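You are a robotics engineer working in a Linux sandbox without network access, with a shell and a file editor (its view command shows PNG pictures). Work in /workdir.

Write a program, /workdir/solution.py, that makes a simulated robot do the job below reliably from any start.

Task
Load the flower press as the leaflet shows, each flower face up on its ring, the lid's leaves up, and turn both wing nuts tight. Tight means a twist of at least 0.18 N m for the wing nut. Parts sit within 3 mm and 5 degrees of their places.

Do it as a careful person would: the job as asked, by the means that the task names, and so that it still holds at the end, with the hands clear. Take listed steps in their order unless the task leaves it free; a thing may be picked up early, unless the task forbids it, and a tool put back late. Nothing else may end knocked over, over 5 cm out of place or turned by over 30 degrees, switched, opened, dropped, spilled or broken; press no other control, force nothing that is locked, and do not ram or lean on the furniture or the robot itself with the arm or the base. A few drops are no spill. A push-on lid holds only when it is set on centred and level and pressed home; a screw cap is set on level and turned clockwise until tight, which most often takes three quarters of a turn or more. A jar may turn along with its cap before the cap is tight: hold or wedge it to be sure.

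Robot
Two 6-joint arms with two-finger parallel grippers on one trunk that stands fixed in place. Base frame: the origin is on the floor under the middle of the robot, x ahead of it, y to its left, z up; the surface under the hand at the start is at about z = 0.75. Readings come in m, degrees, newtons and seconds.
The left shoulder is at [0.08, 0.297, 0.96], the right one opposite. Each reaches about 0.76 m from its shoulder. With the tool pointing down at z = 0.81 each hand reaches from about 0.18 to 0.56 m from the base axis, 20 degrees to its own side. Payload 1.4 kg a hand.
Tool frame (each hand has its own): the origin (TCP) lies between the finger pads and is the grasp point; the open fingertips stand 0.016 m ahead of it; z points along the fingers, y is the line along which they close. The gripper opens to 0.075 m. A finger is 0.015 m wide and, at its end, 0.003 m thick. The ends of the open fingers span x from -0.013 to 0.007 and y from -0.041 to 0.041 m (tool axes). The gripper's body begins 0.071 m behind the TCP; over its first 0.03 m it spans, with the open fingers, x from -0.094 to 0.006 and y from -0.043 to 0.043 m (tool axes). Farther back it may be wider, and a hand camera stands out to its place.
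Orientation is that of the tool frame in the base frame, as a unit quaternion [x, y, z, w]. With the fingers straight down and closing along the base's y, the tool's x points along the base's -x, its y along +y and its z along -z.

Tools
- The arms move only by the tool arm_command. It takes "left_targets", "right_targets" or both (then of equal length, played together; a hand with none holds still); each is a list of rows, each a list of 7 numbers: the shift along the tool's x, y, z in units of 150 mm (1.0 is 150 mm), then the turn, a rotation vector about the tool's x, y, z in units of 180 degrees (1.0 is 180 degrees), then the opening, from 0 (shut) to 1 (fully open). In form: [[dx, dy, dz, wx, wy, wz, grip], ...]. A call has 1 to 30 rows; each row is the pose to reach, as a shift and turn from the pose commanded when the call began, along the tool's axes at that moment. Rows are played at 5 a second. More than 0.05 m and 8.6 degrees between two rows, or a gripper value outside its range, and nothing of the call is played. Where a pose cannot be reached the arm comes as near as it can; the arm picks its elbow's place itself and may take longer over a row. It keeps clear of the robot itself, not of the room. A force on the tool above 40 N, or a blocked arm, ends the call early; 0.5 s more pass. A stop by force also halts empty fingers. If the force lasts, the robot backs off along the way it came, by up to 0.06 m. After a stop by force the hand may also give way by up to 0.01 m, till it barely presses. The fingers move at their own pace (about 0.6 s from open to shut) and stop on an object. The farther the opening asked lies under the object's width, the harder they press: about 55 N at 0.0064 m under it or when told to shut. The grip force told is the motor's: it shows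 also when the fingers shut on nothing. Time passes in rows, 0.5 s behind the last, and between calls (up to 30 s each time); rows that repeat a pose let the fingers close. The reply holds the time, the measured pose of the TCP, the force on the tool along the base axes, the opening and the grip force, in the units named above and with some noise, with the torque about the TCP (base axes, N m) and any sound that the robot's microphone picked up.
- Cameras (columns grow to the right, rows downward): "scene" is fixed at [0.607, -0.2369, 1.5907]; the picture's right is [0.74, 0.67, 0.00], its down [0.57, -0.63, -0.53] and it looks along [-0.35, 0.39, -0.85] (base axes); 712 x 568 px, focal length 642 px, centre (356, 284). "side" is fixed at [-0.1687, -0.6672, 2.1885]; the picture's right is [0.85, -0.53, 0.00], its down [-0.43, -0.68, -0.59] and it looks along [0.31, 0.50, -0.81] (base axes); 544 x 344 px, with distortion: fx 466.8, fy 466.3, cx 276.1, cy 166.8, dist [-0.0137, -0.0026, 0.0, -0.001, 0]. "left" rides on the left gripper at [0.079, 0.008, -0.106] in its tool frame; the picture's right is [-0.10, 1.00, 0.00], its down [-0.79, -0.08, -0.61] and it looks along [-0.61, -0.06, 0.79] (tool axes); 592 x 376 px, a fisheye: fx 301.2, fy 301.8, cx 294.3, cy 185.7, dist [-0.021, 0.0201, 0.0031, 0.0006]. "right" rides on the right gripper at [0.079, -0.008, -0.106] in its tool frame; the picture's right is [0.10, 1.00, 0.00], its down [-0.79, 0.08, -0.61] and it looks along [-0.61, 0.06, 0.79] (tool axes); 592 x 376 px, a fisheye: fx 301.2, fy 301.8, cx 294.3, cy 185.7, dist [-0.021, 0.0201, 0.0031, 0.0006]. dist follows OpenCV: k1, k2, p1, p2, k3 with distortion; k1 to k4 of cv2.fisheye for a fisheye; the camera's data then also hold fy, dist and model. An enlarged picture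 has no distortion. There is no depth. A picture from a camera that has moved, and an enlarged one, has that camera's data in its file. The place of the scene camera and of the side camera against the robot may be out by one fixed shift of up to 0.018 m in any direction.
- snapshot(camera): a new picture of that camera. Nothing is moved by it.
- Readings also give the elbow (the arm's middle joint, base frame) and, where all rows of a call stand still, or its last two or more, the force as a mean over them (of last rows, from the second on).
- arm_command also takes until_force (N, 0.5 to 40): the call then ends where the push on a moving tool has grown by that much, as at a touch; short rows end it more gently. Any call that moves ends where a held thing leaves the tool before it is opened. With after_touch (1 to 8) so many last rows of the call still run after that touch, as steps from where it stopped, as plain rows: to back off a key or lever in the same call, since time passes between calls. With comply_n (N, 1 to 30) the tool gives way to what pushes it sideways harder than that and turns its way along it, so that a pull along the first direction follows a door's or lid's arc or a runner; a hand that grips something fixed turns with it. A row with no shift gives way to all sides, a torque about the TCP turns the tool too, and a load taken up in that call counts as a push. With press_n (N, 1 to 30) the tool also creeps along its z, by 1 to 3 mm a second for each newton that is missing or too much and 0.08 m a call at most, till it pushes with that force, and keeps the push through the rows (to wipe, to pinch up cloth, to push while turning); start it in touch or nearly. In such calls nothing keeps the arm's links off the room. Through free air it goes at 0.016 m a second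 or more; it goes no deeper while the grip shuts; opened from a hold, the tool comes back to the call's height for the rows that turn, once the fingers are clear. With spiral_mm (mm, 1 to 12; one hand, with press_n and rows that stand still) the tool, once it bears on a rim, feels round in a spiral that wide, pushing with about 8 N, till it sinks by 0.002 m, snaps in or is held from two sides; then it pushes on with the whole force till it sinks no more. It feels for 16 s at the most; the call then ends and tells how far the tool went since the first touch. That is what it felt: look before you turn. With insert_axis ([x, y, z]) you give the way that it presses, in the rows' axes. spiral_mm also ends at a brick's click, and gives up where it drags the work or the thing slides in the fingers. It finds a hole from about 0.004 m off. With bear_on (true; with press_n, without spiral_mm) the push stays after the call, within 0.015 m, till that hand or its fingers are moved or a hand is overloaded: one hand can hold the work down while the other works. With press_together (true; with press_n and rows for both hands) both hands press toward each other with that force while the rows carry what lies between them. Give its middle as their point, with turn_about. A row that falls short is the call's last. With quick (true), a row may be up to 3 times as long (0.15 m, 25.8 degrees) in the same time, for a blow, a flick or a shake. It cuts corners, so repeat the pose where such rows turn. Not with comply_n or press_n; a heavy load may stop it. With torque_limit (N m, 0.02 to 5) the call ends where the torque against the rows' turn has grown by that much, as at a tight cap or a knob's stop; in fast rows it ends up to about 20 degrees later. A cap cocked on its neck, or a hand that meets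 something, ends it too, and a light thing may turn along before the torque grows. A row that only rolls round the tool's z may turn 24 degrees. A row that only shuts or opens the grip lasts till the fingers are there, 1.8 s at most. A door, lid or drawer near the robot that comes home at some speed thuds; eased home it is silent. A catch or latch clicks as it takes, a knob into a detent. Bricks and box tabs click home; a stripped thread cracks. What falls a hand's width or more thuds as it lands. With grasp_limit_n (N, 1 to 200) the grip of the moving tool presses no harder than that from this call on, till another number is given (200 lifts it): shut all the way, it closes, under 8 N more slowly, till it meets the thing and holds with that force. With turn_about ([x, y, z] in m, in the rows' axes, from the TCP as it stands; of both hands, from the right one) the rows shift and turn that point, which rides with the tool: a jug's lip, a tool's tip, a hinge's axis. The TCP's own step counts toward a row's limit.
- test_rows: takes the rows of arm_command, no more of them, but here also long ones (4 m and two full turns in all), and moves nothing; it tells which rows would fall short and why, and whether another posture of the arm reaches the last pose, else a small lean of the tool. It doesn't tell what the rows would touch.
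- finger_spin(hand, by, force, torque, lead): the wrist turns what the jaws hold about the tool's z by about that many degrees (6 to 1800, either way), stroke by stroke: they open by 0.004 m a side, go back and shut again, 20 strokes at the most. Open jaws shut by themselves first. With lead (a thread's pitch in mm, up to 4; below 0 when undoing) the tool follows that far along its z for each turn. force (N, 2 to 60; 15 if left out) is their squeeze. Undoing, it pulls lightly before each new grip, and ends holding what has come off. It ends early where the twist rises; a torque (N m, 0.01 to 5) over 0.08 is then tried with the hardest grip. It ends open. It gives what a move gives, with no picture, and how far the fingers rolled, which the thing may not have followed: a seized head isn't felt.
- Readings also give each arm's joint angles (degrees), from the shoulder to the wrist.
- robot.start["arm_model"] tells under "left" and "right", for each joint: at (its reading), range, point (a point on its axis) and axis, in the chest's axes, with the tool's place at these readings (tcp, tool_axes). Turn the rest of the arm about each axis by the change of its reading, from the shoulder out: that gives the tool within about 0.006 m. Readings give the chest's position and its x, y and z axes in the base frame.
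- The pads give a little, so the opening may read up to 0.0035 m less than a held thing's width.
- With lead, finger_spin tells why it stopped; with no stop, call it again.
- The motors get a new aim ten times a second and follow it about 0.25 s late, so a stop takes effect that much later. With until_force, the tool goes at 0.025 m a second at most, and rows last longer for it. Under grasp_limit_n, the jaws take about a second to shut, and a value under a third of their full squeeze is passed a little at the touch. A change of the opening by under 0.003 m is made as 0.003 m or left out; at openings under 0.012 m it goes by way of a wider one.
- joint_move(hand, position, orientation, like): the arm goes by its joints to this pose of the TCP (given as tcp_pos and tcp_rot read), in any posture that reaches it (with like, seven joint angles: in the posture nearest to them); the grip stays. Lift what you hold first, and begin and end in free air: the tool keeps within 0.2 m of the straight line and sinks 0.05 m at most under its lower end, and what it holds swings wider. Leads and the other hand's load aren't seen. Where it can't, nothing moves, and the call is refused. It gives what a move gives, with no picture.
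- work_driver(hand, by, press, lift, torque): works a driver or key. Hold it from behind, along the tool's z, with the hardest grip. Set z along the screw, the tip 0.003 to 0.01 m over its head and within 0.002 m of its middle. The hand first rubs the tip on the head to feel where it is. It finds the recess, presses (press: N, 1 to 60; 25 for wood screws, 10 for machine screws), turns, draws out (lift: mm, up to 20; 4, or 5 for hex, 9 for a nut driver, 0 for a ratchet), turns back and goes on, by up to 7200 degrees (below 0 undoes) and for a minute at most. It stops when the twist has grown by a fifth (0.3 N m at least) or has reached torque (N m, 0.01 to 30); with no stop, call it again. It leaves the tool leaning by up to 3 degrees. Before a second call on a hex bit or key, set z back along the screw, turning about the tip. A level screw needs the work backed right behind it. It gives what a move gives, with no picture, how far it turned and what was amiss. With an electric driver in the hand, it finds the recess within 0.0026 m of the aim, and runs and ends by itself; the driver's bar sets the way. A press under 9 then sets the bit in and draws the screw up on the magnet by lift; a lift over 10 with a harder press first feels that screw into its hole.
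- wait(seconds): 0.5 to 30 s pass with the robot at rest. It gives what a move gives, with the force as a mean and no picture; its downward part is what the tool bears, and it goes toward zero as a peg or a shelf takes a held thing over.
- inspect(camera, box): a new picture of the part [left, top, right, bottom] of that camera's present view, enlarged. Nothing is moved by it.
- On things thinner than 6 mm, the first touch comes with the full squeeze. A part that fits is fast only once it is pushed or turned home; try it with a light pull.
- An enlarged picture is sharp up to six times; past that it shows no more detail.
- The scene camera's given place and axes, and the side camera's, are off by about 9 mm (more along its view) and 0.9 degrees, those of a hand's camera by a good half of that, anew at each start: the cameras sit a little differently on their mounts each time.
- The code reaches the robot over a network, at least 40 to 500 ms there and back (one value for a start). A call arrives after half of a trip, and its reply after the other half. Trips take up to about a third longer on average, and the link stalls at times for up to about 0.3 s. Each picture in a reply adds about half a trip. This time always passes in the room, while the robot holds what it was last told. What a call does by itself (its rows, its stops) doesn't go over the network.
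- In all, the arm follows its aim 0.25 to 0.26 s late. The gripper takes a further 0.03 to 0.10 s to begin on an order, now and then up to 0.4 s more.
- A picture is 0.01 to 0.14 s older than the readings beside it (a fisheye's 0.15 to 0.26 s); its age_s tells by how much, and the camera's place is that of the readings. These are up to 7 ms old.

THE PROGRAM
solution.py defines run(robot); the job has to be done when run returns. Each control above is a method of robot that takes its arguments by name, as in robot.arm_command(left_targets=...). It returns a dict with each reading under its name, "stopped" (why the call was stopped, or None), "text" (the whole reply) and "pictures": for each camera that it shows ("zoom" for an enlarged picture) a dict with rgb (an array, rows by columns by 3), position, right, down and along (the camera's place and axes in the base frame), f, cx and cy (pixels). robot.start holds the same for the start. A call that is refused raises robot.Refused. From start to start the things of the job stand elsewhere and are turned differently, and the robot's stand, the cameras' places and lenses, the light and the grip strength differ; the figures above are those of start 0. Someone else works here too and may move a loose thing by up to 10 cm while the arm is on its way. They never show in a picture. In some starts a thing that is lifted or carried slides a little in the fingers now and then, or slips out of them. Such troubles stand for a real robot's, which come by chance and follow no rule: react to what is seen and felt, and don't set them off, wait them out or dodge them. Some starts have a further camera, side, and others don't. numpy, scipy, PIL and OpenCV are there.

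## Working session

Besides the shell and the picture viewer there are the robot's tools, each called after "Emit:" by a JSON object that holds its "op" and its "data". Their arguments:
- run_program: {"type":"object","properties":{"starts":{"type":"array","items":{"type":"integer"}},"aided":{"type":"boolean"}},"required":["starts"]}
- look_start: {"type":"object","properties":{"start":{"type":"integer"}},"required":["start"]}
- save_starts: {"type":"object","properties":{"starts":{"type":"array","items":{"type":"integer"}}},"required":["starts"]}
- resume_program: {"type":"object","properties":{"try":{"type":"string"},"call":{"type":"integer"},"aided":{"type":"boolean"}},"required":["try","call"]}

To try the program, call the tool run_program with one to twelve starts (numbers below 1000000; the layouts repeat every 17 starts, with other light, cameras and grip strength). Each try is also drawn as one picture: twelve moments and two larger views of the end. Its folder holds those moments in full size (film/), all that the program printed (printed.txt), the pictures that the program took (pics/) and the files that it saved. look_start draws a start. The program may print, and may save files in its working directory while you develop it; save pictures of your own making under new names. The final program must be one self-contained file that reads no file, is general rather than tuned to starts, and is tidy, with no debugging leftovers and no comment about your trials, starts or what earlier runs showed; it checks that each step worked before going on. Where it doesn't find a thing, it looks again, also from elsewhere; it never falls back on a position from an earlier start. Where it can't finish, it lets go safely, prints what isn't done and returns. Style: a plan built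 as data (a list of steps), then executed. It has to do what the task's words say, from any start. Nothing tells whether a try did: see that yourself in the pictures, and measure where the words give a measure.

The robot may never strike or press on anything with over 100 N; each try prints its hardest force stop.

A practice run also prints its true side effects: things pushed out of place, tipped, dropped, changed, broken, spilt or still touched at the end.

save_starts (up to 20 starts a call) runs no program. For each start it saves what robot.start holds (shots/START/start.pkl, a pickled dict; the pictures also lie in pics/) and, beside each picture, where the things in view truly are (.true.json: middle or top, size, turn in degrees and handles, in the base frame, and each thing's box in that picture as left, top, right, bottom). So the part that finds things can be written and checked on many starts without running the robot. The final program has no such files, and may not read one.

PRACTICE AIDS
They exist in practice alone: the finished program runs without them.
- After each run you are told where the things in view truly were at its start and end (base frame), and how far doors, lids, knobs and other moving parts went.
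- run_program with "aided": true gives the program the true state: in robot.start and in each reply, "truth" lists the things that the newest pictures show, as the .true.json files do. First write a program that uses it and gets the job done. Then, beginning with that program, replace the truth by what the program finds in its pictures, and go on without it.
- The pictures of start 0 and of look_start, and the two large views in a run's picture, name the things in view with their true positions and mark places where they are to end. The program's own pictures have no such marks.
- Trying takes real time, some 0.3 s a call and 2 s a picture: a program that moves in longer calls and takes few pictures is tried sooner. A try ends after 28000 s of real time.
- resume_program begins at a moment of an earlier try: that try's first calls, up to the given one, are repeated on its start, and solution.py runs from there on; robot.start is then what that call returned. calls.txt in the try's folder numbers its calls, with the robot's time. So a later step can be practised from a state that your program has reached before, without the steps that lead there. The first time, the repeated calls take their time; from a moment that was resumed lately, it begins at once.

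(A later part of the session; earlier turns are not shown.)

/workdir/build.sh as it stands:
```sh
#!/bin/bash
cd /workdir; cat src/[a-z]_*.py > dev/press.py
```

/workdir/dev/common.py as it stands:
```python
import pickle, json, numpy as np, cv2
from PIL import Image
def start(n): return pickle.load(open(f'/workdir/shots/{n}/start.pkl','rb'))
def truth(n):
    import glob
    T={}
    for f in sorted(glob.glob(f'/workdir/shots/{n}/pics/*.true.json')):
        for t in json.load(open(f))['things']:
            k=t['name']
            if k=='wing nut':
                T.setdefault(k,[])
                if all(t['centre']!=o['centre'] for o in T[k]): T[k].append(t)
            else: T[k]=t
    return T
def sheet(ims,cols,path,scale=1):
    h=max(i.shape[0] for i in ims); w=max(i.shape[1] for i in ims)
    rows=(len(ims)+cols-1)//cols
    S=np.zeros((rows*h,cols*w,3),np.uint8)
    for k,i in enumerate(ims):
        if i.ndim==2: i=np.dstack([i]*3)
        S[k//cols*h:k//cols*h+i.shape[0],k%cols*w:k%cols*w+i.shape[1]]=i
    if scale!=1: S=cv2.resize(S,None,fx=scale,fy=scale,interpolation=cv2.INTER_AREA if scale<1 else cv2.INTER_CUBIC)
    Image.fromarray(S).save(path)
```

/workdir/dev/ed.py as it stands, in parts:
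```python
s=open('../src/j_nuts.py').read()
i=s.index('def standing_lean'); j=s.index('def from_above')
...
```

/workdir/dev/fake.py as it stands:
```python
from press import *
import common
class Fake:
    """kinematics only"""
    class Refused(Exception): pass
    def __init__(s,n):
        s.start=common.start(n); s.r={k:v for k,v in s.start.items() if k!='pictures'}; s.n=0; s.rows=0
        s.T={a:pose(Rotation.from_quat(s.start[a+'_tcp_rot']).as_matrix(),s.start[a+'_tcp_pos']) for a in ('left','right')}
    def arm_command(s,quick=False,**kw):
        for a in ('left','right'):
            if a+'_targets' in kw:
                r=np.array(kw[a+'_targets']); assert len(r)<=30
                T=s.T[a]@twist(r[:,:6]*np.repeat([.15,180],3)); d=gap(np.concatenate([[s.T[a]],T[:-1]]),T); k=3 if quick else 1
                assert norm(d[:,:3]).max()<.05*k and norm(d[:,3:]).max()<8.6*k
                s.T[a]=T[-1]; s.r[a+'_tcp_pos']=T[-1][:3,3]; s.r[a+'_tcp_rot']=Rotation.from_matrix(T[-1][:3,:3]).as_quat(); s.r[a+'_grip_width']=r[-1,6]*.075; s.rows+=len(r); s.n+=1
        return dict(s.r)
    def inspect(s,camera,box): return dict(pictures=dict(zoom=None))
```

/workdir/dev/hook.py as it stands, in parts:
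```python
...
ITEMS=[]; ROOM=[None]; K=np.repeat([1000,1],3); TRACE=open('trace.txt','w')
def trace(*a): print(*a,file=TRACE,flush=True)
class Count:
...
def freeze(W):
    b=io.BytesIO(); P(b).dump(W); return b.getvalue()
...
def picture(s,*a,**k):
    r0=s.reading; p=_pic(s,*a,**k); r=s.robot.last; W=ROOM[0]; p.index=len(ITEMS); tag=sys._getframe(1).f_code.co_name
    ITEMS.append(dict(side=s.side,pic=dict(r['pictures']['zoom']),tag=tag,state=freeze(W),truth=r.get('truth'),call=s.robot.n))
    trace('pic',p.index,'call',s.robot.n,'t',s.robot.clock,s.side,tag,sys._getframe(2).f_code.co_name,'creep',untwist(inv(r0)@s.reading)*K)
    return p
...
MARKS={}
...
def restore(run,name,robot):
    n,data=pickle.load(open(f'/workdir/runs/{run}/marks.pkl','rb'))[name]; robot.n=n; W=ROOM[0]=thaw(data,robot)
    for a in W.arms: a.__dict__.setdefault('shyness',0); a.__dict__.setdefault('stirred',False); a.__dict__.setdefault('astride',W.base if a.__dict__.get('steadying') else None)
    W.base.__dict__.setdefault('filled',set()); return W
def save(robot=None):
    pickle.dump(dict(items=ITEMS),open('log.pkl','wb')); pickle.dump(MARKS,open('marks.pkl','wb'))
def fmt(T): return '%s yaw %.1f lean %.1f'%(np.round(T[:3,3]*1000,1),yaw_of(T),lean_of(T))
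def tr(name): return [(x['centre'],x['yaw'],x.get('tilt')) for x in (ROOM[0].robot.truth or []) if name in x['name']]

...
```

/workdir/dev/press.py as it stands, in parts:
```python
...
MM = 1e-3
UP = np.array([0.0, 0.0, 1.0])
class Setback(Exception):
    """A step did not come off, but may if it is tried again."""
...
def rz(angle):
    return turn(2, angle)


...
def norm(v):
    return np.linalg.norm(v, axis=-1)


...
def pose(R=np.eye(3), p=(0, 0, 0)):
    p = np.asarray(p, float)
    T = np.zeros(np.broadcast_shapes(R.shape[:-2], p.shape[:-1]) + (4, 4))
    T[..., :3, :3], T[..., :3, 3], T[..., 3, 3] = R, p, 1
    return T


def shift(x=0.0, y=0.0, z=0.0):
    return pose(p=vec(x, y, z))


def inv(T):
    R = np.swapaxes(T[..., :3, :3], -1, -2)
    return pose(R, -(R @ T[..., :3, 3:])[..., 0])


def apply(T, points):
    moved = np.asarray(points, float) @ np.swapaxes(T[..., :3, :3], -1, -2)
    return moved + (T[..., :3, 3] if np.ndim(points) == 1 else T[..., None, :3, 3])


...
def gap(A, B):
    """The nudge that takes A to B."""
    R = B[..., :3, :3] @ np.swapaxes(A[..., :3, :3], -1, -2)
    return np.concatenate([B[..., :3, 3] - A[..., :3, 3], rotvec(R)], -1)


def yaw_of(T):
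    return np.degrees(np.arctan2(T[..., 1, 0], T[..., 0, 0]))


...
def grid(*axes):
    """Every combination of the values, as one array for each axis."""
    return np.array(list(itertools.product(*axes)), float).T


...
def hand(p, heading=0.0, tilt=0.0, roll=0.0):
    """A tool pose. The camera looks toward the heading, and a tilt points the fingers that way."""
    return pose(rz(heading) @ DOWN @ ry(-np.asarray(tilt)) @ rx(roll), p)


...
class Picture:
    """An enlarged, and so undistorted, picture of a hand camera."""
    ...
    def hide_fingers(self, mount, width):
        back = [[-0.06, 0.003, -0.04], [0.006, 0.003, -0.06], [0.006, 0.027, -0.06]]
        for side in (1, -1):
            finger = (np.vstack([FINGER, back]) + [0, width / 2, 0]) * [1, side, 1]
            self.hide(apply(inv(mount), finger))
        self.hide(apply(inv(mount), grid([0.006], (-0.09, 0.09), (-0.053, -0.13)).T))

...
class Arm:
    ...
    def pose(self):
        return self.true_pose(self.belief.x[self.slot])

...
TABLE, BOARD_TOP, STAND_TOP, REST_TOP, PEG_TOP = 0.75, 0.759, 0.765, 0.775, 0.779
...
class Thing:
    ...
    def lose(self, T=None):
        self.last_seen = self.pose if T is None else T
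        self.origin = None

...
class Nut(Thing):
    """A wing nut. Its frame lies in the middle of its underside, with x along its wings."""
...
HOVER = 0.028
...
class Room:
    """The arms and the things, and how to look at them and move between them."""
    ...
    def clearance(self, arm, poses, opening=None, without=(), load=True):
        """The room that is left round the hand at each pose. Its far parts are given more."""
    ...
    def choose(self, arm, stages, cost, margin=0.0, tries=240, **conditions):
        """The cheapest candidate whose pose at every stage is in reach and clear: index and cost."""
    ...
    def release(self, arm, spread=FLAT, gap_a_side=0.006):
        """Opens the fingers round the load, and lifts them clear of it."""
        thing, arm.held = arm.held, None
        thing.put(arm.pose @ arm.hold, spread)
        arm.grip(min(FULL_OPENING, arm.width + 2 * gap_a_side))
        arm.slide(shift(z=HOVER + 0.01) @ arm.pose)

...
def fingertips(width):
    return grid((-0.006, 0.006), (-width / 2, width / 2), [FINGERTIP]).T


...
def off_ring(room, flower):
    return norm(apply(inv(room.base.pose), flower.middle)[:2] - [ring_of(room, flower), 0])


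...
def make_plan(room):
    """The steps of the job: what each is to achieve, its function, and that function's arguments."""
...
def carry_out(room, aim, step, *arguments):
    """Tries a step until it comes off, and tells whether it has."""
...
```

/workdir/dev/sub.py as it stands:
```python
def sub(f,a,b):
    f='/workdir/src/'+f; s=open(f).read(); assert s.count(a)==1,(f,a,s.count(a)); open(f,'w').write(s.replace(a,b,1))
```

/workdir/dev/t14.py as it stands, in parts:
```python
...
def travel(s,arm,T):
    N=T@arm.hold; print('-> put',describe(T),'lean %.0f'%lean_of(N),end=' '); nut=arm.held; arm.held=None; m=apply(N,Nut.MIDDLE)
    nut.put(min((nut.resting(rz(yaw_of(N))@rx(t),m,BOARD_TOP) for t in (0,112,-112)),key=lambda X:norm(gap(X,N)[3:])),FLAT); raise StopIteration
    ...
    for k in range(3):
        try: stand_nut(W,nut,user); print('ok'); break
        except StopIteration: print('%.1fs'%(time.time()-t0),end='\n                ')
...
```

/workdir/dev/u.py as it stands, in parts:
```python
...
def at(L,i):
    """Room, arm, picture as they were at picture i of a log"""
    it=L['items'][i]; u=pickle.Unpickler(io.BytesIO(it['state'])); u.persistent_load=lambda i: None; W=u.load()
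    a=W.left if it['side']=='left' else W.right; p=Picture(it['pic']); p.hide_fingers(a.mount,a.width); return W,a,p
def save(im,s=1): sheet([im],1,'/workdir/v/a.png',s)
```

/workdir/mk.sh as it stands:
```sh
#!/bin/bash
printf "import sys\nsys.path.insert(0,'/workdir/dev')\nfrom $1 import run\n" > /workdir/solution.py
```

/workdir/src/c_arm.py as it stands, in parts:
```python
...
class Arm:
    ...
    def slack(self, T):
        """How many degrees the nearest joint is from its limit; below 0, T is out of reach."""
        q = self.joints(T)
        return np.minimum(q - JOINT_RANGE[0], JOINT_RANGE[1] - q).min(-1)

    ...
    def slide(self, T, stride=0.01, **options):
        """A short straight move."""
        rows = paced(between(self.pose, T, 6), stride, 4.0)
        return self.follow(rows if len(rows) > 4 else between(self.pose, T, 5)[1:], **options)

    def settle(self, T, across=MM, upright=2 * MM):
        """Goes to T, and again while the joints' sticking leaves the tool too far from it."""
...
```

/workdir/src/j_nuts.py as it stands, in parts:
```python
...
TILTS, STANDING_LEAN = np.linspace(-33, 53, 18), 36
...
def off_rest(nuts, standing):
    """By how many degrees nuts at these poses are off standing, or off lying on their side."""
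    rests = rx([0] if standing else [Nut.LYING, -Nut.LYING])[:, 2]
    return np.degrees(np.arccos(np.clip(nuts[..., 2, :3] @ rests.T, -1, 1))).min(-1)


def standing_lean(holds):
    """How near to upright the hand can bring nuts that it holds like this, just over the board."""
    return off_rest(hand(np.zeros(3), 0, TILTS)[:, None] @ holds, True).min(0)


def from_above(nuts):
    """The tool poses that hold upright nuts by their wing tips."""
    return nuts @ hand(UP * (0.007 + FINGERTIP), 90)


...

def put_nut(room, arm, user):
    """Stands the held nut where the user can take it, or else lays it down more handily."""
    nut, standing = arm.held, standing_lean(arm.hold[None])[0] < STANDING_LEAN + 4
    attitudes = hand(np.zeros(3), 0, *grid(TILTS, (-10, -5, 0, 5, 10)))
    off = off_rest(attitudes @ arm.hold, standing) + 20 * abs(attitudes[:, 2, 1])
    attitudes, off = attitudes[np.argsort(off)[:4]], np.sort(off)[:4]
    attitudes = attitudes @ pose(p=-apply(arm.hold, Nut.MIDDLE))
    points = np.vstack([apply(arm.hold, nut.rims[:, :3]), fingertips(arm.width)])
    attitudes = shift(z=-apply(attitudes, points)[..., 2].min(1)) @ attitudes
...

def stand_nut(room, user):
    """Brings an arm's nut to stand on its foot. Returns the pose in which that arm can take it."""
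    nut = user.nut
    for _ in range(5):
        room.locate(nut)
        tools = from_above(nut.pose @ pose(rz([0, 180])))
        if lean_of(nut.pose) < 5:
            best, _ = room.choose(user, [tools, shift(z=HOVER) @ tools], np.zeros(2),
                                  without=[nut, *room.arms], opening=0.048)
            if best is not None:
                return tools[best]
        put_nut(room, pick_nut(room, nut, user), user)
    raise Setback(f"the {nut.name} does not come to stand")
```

```bash
cd /workdir && free -m; df -h /workdir | tail -1; du -sh runs; nproc; cat > dev/full.py <<'EOF'
"""runs the plan with a mark after every step; UNTIL = first step not to run; FROM = (run, mark) to resume"""
from hook import *
import press,builtins,traceback
REPORT=open('report.txt','w')
def say(*a): builtins.print(*a,file=REPORT,flush=True); trace(*a)
press.print=lambda *a: say('t %.0f c %d'%(ROOM[0].robot.clock,ROOM[0].robot.n),*a)
_see=press.see_on_stud
def see(W,a):
    g=_see(W,a); say('      off %.0f'%g,fmt(inv(W.base.pose)@a.nut.pose),[(x[0][2],x[1]) for x in tr('nut') if x[0][2]>.8],[(x[0][2],x[2]) for x in tr('lid')]); return g
press.see_on_stud=see
_wind=press.wind
def wind(a,*k,**o):
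    w=a.width; r=_wind(a,*k,**o); say('      t %.0f wind %s %.0f w %.1f %.1f f %.0f'%(a.robot.clock,a.side[0],k[2],w*1000,a.width*1000,a.robot.last[a.side+'_gripper_force']),a.torque,a.force,(a.robot.last['stopped'] or '')[:70]); return r
press.wind=wind
def flowers(W):
    b=tr('press base')
    if not b: return
    B=pose(rz(b[0][1]),b[0][0]); out=[]
    for n in ('pink','yellow','purple','white blot'):
        out+=['%s %s t%s'%(n,(apply(inv(B),x[0])*1000).round(1),x[2]) for x in tr(n)]
    say('      TRUE',*out,'| seen',[round(off_ring(W,f)*1000,1) for f in W.flowers],'yaw',b[0][1],round(yaw_of(W.base.pose)))
def go(robot,until=99,source=None):
    robot=Count(robot); i=0
    if source: W=restore(source[0],source[1],robot); i=source[1]
    else: W=Room(robot)
    plan=make_plan(W); t0=time.process_time()
    try:
        while i<min(until,len(plan)):
            if not carry_out(W,*plan[i]): say('GAVE UP',plan[i][0]); break
            if plan[i][1] is check_flowers: flowers(W)
            if plan[i][1] is stand_nut: say('      nuts',[fmt(n.pose) if n.known else None for n in W.nuts],tr('nut'))
            i+=1; MARKS[i]=(robot.n,freeze(W)); trace('MARK',i,'call',robot.n)
        print('steps',i,'cpu %.0f'%(time.process_time()-t0))
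    except BaseException: say(traceback.format_exc()); raise
    finally: save()
EOF
python - <<'EOF'
import sys; sys.path.insert(0,'/workdir/dev')
from sub import sub
sub('../dev/hook.py',"""    ITEMS.append(dict(side=s.side,pic=dict(r['pictures']['zoom']),""","""    z=dict(r['pictures']['zoom']); z['rgb']=cv2.imencode('.png',z['rgb'],[cv2.IMWRITE_PNG_COMPRESSION,1])[1]
    ITEMS.append(dict(side=s.side,pic=z,""")
sub('../dev/u.py',"p=Picture(it['pic']); p.hide_fingers(a.mount,a.width); return","z=dict(it['pic']); z['rgb']=z['rgb'] if z['rgb'].ndim==3 else cv2.imdecode(z['rgb'],1); p=Picture(z); p.hide_fingers(a.mount,a.width); return")
EOF
cat > dev/p12.py <<'EOF'
from full import go
def run(robot): go(robot,12)
EOF
cat > rep.sh <<'EOF'
#!/bin/bash
for d in /workdir/runs/$1_start*; do echo "== $(basename $d) $(grep -c Done: $d/report.txt) steps, $(grep -a '^t ' $d/report.txt | tail -1 | cut -d' ' -f1-4)"; grep -a -v 'Done:\|      off\|wind \|      nuts' $d/report.txt | cut -c1-${2:-200}; done
EOF
chmod +x rep.sh; ./mk.sh p12
```

```text
               total        used        free      shared  buff/cache   available
Mem:            3984         315        3597          13         291        3669
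Swap:              0           0           0
/dev/vda        252G  3.2G   78G   4% /
1.7G	runs
2
```

```bash
cd /workdir && python - <<'EOF'
s=open('src/j_nuts.py').read()
i=s.index('def put_nut'); j=s.index('def stand_nut')
s=s[:i]+'''def settings(room, arm, standing):
    """Tool poses that set the held nut on a free part of the board, and their costs."""
    attitudes = hand(np.zeros(3), 0, *grid(TILTS, (-10, -5, 0, 5, 10)))
    off = off_rest(attitudes @ arm.hold, standing) + 20 * abs(attitudes[:, 2, 1])
    attitudes = attitudes @ pose(p=-apply(arm.hold, Nut.MIDDLE))
    points = np.vstack([apply(arm.hold, arm.held.rims[:, :3]), fingertips(arm.width)])
    attitudes = shift(z=-apply(attitudes, points)[..., 2].min(1)) @ attitudes
    places = room.places(0.02)
    space = room.space(arm.held, pose(p=places))
    place, heading, attitude = np.int32(
        grid(np.flatnonzero(space > 0.025), range(0, 360, 15), np.argsort(off)[:4]))
    tools = pose(rz(heading), places[place]) @ attitudes[attitude]
    cost = (off[attitude] / 4 + 8 * np.maximum(0, 1 - space[place] / 0.06) ** 2
            + norm(gap(arm.pose, tools) * [2, 2, 0, 0.003, 0.003, 0.003]))
    reached = arm.slack(tools) > 2
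    return tools[reached], cost[reached]


def retakings(nuts, standing):
    """The two likeliest tool poses for taking each nut again, once it has come to rest."""
    places = apply(nuts, Nut.MIDDLE) * [1, 1, 0] + UP * BOARD_TOP
    if standing:
        return [from_above(pose(rz(yaw_of(nuts) + flip), places)) for flip in (0, 180)]
    wings = np.degrees(np.arctan2(nuts[:, 1, 2], nuts[:, 0, 2]))
    return [hand(places + 0.016 * UP, wings + flip, tilt) for flip, tilt in ((0, -31), (180, 50))]


def put_nut(room, arm, user):
    """Stands the held nut where the user can take it, or else lays it down more handily."""
    nut, standing = arm.held, standing_lean(arm.hold[None])[0] < STANDING_LEAN + 4
    tools, cost = settings(room, arm, standing)
    again = np.concatenate(retakings(tools @ arm.hold, standing))
    cost = np.tile(cost, 2) + 10 * np.maximum(0, 1 - user.slack(again) / 12) ** 2
    few = np.argsort(cost)[:2500]
    tools, clear = tools[few % len(tools)], room.clearance(user, again[few], 0.05, room.arms)
    best, _ = room.choose(arm, [tools, shift(z=HOVER) @ tools],
                          cost[few] + 1000 * np.maximum(0, 0.002 - clear), -0.001, tries=1200,
                          without=room.arms, opening=0.046)
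    if best is None:
        raise Setback(f"there is no place for the {nut.name}")
    room.travel(arm, shift(z=0.014) @ tools[best])
    arm.settle(shift(z=0.006) @ tools[best], 3 * MM, 1.5 * MM)
    arm.slide(shift(z=-0.5 * MM) @ tools[best], 0.003)
    room.release(arm)
    nut.lose()


'''+s[j:]
open('src/j_nuts.py','w').write(s)
import sys; sys.path.insert(0,'dev')
from sub import sub
sub('../dev/t14.py',"try: stand_nut(W,nut,user)","try: user.nut=nut; stand_nut(W,user)")
sub('../dev/fake.py',"return dict(s.r)","return dict(s.r,stopped=None,text='')")
EOF
./build.sh; cd dev; (/usr/bin/time -f %MKB python t14.py "range(0,9)" > /tmp/a.txt 2>&1 &) ; /usr/bin/time -f %MKB python t14.py "range(9,17)" > /tmp/b.txt 2>&1; sleep 8; cat /tmp/a.txt /tmp/b.txt | grep -v '^ *$' | tr -s ' ' | cut -c1-190
```

```text
bash: line 190: /usr/bin/time: No such file or directory
bash: line 190: /usr/bin/time: No such file or directory
```

```bash
cd /workdir/dev; echo "import resource; print('MB',resource.getrusage(0).ru_maxrss//1024)" >> t14.py; python t14.py "range(0,9)" > /tmp/a.txt 2>&1 & python t14.py "range(9,17)" > /tmp/b.txt 2>&1; wait; cat /tmp/a.txt /tmp/b.txt | tr -s ' ' | grep -v '^ ok' | cut -c1-190
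```

```text
0 0 r base [0.28 0.04] take r h 155 t -0 r 0 [470. 46. 774.] w 34 -> put h 120 t 2 r 0 [443. 12. 789.] lean 114 3.7s
 take r h -55 t -31 r 0 [444. 11. 775.] w 34 -> put h -45 t 53 r 0 [452. 3. 792.] lean 28 6.3s
0 1 l base [0.28 0.04] take l h 25 t 51 r 0 [485. 187. 773.] w 34 -> put h 60 t -33 r 0 [447. 163. 798.] lean 28 2.5s
1 0 l base [ 0.36 -0.01] take l h -15 t 51 r 0 [589. 25. 773.] w 34 -> put h -135 t -33 r 0 [524. 55. 798.] lean 28 3.0s
1 1 r base [ 0.36 -0.01] take r h 45 t -0 r 0 [ 481. -184. 774.] w 34 -> put h 90 t 2 r 0 [ 468. -177. 789.] lean 110 2.7s
 take r h 90 t -31 r 0 [ 468. -173. 775.] w 34 -> put h 90 t 53 r 0 [ 468. -189. 792.] lean 28 5.4s
2 0 l base [0.31 0. ] take l h -0 t 38 r 0 [594. 199. 766.] w 34 -> put h -0 t 38 r 0 [339. 173. 789.] lean 112 2.9s
 take l h -0 t -31 r 0 [347. 173. 775.] w 34 -> put h 30 t 53 r 0 [332. 168. 792.] lean 28 6.5s
2 1 r base [0.31 0. ] take l h 75 t -31 r 0 [434. 110. 775.] w 34 -> put h -0 t 53 r 0 [414. 15. 792.] lean 28 2.5s
3 0 l base [ 0.34 -0.02] take l h 75 t -31 r 0 [453. -11. 775.] w 34 -> put h -0 t 53 r 0 [448. 24. 792.] lean 28 2.9s
3 1 r base [ 0.34 -0.02] take r h -100 t -31 r 0 [ 448. -250. 775.] w 34 -> put h -60 t 53 r 0 [ 352. -196. 792.] lean 28 2.8s
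4 0 r base [0.35 0.01] take r h 15 t 45 r 0 [ 323. -175. 774.] w 34 -> put h -60 t -33 r 0 [461. 30. 798.] lean 34 3.1s
4 1 l base [0.35 0.01] take r h 120 t -31 r 0 [ 539. -123. 775.] w 34 -> put h 75 t 53 r 0 [495. -13. 792.] lean 28 3.1s
5 0 l base [ 0.32 -0. ] take l h -10 t -0 r 0 [481. 231. 774.] w 34 -> put h -60 t 2 r 0 [424. 232. 789.] lean 110 3.3s
 take l h -65 t -31 r 0 [426. 228. 775.] w 34 -> put h -15 t 53 r 0 [453. 217. 792.] lean 28 6.6s
5 1 r base [ 0.32 -0. ] take l h -30 t -31 r 0 [337. 158. 775.] w 34 -> put h -30 t 53 r 0 [419. 78. 792.] lean 28 3.2s
6 0 l base [ 0.41 -0.01] take l h -140 t -0 r 0 [ 265. -126. 774.] w 34 -> put h -105 t 2 r 0 [257. 1. 789.] lean 110 3.5s
 take l h -105 t -31 r 0 [256. -1. 775.] w 34 -> put h -120 t 53 r 0 [264. -66. 792.] lean 28 7.0s
6 1 r base [ 0.41 -0.01] take r h -55 t 15 r 0 [ 513. -120. 776.] w 21 -> put h 30 t 13 r 0 [ 419. -176. 790.] lean 112 3.1s
 take r h -60 t 45 r 0 [ 414. -165. 774.] w 34 -> put h -60 t -33 r 0 [ 403. -182. 798.] lean 34 6.7s
7 0 r base [0.34 0. ] take l h -50 t 45 r -7 [632. 141. 773.] w 21 -> put h -0 t 48 r 7 [ 448. -123. 791.] lean 122 1.9s
 take r h 100 t -31 r 0 [ 454. -114. 775.] w 34 -> put h 105 t 53 r 0 [ 458. -110. 792.] lean 28 4.8s
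7 1 l base [0.34 0. ] take l h -55 t 45 r 0 [402. 158. 774.] w 34 -> put h -105 t -33 r 0 [473. 133. 798.] lean 34 4.0s
8 0 r base [0.4 0.05] take r h -5 t -31 r 0 [ 342. -101. 775.] w 34 -> put h 105 t 53 r 0 [518. -65. 792.] lean 29 3.3s
8 1 l base [0.4 0.05] take l h -25 t -0 r 0 [282. 54. 766.] w 34 -> put h 15 t -23 r 0 [359. 209. 790.] lean 110 3.0s
 take l h 10 t 45 r 0 [352. 208. 774.] w 34 -> put h -135 t -33 r 0 [357. 205. 798.] lean 34 7.1s
MB 247
9 0 r base [0.34 0.01] take r h 150 t -25 r 9 [536. -64. 775.] w 23 -> put h -75 t -18 r -10 [460. -54. 792.] lean 116 2.6s
 take r h 30 t 45 r 0 [449. -60. 774.] w 34 -> put h -60 t -33 r 0 [462. -61. 798.] lean 34 5.6s
9 1 l base [0.34 0.01] take l h 65 t -25 r 0 [284. 206. 776.] w 34 -> put h 45 t 53 r 0 [311. 199. 792.] lean 34 2.7s
10 0 r base [0.38 0.02] take r h -115 t -31 r -4 [ 565. -284. 774.] w 34 -> put h -15 t 53 r 0 [470. -91. 794.] lean 36 3.1s
10 1 l base [0.38 0.02] take l h -40 t 51 r 0 [ 332. -134. 773.] w 34 -> put h 75 t -33 r 0 [499. -6. 798.] lean 28 2.7s
11 0 l base [0.34 0. ] take l h 5 t 45 r 0 [592. 43. 765.] w 34 -> put h 45 t -33 r -4 [454. 2. 790.] lean 134 2.0s
 take l h 50 t 45 r 0 [443. -10. 774.] w 34 -> put h 60 t -33 r 0 [454. 5. 798.] lean 34 4.6s
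11 1 r base [0.34 0. ] take r h 60 t -0 r 0 [ 525. -180. 774.] w 34 -> put h 105 t 2 r 0 [ 514. -139. 789.] lean 110 2.8s
 take r h 110 t -31 r 0 [ 513. -135. 775.] w 34 -> put h 105 t 53 r 0 [ 517. -131. 792.] lean 28 5.6s
12 0 l base [ 0.37 -0.01] take l h -45 t -15 r 10 [232. 13. 773.] w 22 -> put h -45 t -13 r 0 [371. 160. 791.] lean 113 2.8s
 take l h 50 t 51 r 0 [364. 151. 773.] w 34 -> put h 15 t -33 r 0 [340. 159. 798.] lean 28 5.5s
12 1 r base [ 0.37 -0.01] take r h -5 t 45 r 0 [588. 7. 765.] w 20 -> put h -30 t 43 r 7 [513. 73. 790.] lean 97 3.4s
 take r h 65 t 51 r 0 [514. 60. 773.] w 34 -> put h 135 t -33 r 0 [523. -43. 798.] lean 28 6.3s
13 0 l base [0.43 0. ] take l h 60 t -15 r 0 [207. 71. 767.] w 21 -> put h 15 t -13 r -10 [282. 88. 791.] lean 113 3.6s
 take l h -70 t -25 r 0 [285. 80. 776.] w 34 -> put h -60 t 53 r 0 [319. 73. 792.] lean 34 7.1s
13 1 r base [0.43 0. ] take r h -5 t -0 r 0 [325. -33. 774.] w 34 -> put h -45 t 2 r 0 [305. -77. 789.] lean 110 3.1s
 take r h -45 t -31 r 0 [308. -80. 775.] w 34 -> put h -45 t 53 r 0 [ 317. -128. 792.] lean 28 6.4s
14 0 r base [ 0.34 -0.01] take l h -85 t 45 r 0 [ 422. -109. 774.] w 34 -> put h 60 t -33 r 0 [448. -26. 798.] lean 34 2.8s
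14 1 l base [ 0.34 -0.01] take l h -30 t 38 r 0 [609. 38. 775.] w 21 -> put h -0 t 38 r 0 [557. -11. 789.] lean 112 3.3s
 take l h 90 t -31 r 0 [563. -4. 775.] w 34 -> put h 45 t 53 r 0 [533. 62. 792.] lean 28 6.3s
15 0 r base [0.34 0. ] take r h 110 t -15 r 0 [ 594. -242. 767.] w 34 -> put h 120 t -33 r 0 [493. -67. 789.] lean 123 2.0s
 take r h -65 t -25 r 0 [495. -71. 776.] w 34 -> put h -15 t 53 r 0 [423. -69. 792.] lean 34 5.4s
15 1 l base [0.34 0. ] take r h -60 t -31 r 0 [441. 74. 775.] w 34 -> put h -30 t 53 r 0 [435. 55. 792.] lean 28 2.4s
16 0 l base [0.36 0.04] take l h -90 t 15 r 0 [485. 95. 776.] w 21 -> put h -75 t 13 r 0 [456. 93. 790.] lean 112 3.9s
 take l h 15 t 51 r 0 [444. 88. 773.] w 34 -> put h 75 t -33 r 0 [457. 99. 798.] lean 28 7.1s
16 1 r base [0.36 0.04] take r h -5 t -15 r 0 [219. -74. 776.] w 34 -> put h 90 t -13 r 0 [250. -74. 789.] lean 114 3.9s
 take r h 90 t 51 r 0 [250. -81. 773.] w 34 -> put h 90 t -33 r 0 [252. -81. 798.] lean 28 7.3s
MB 267
```

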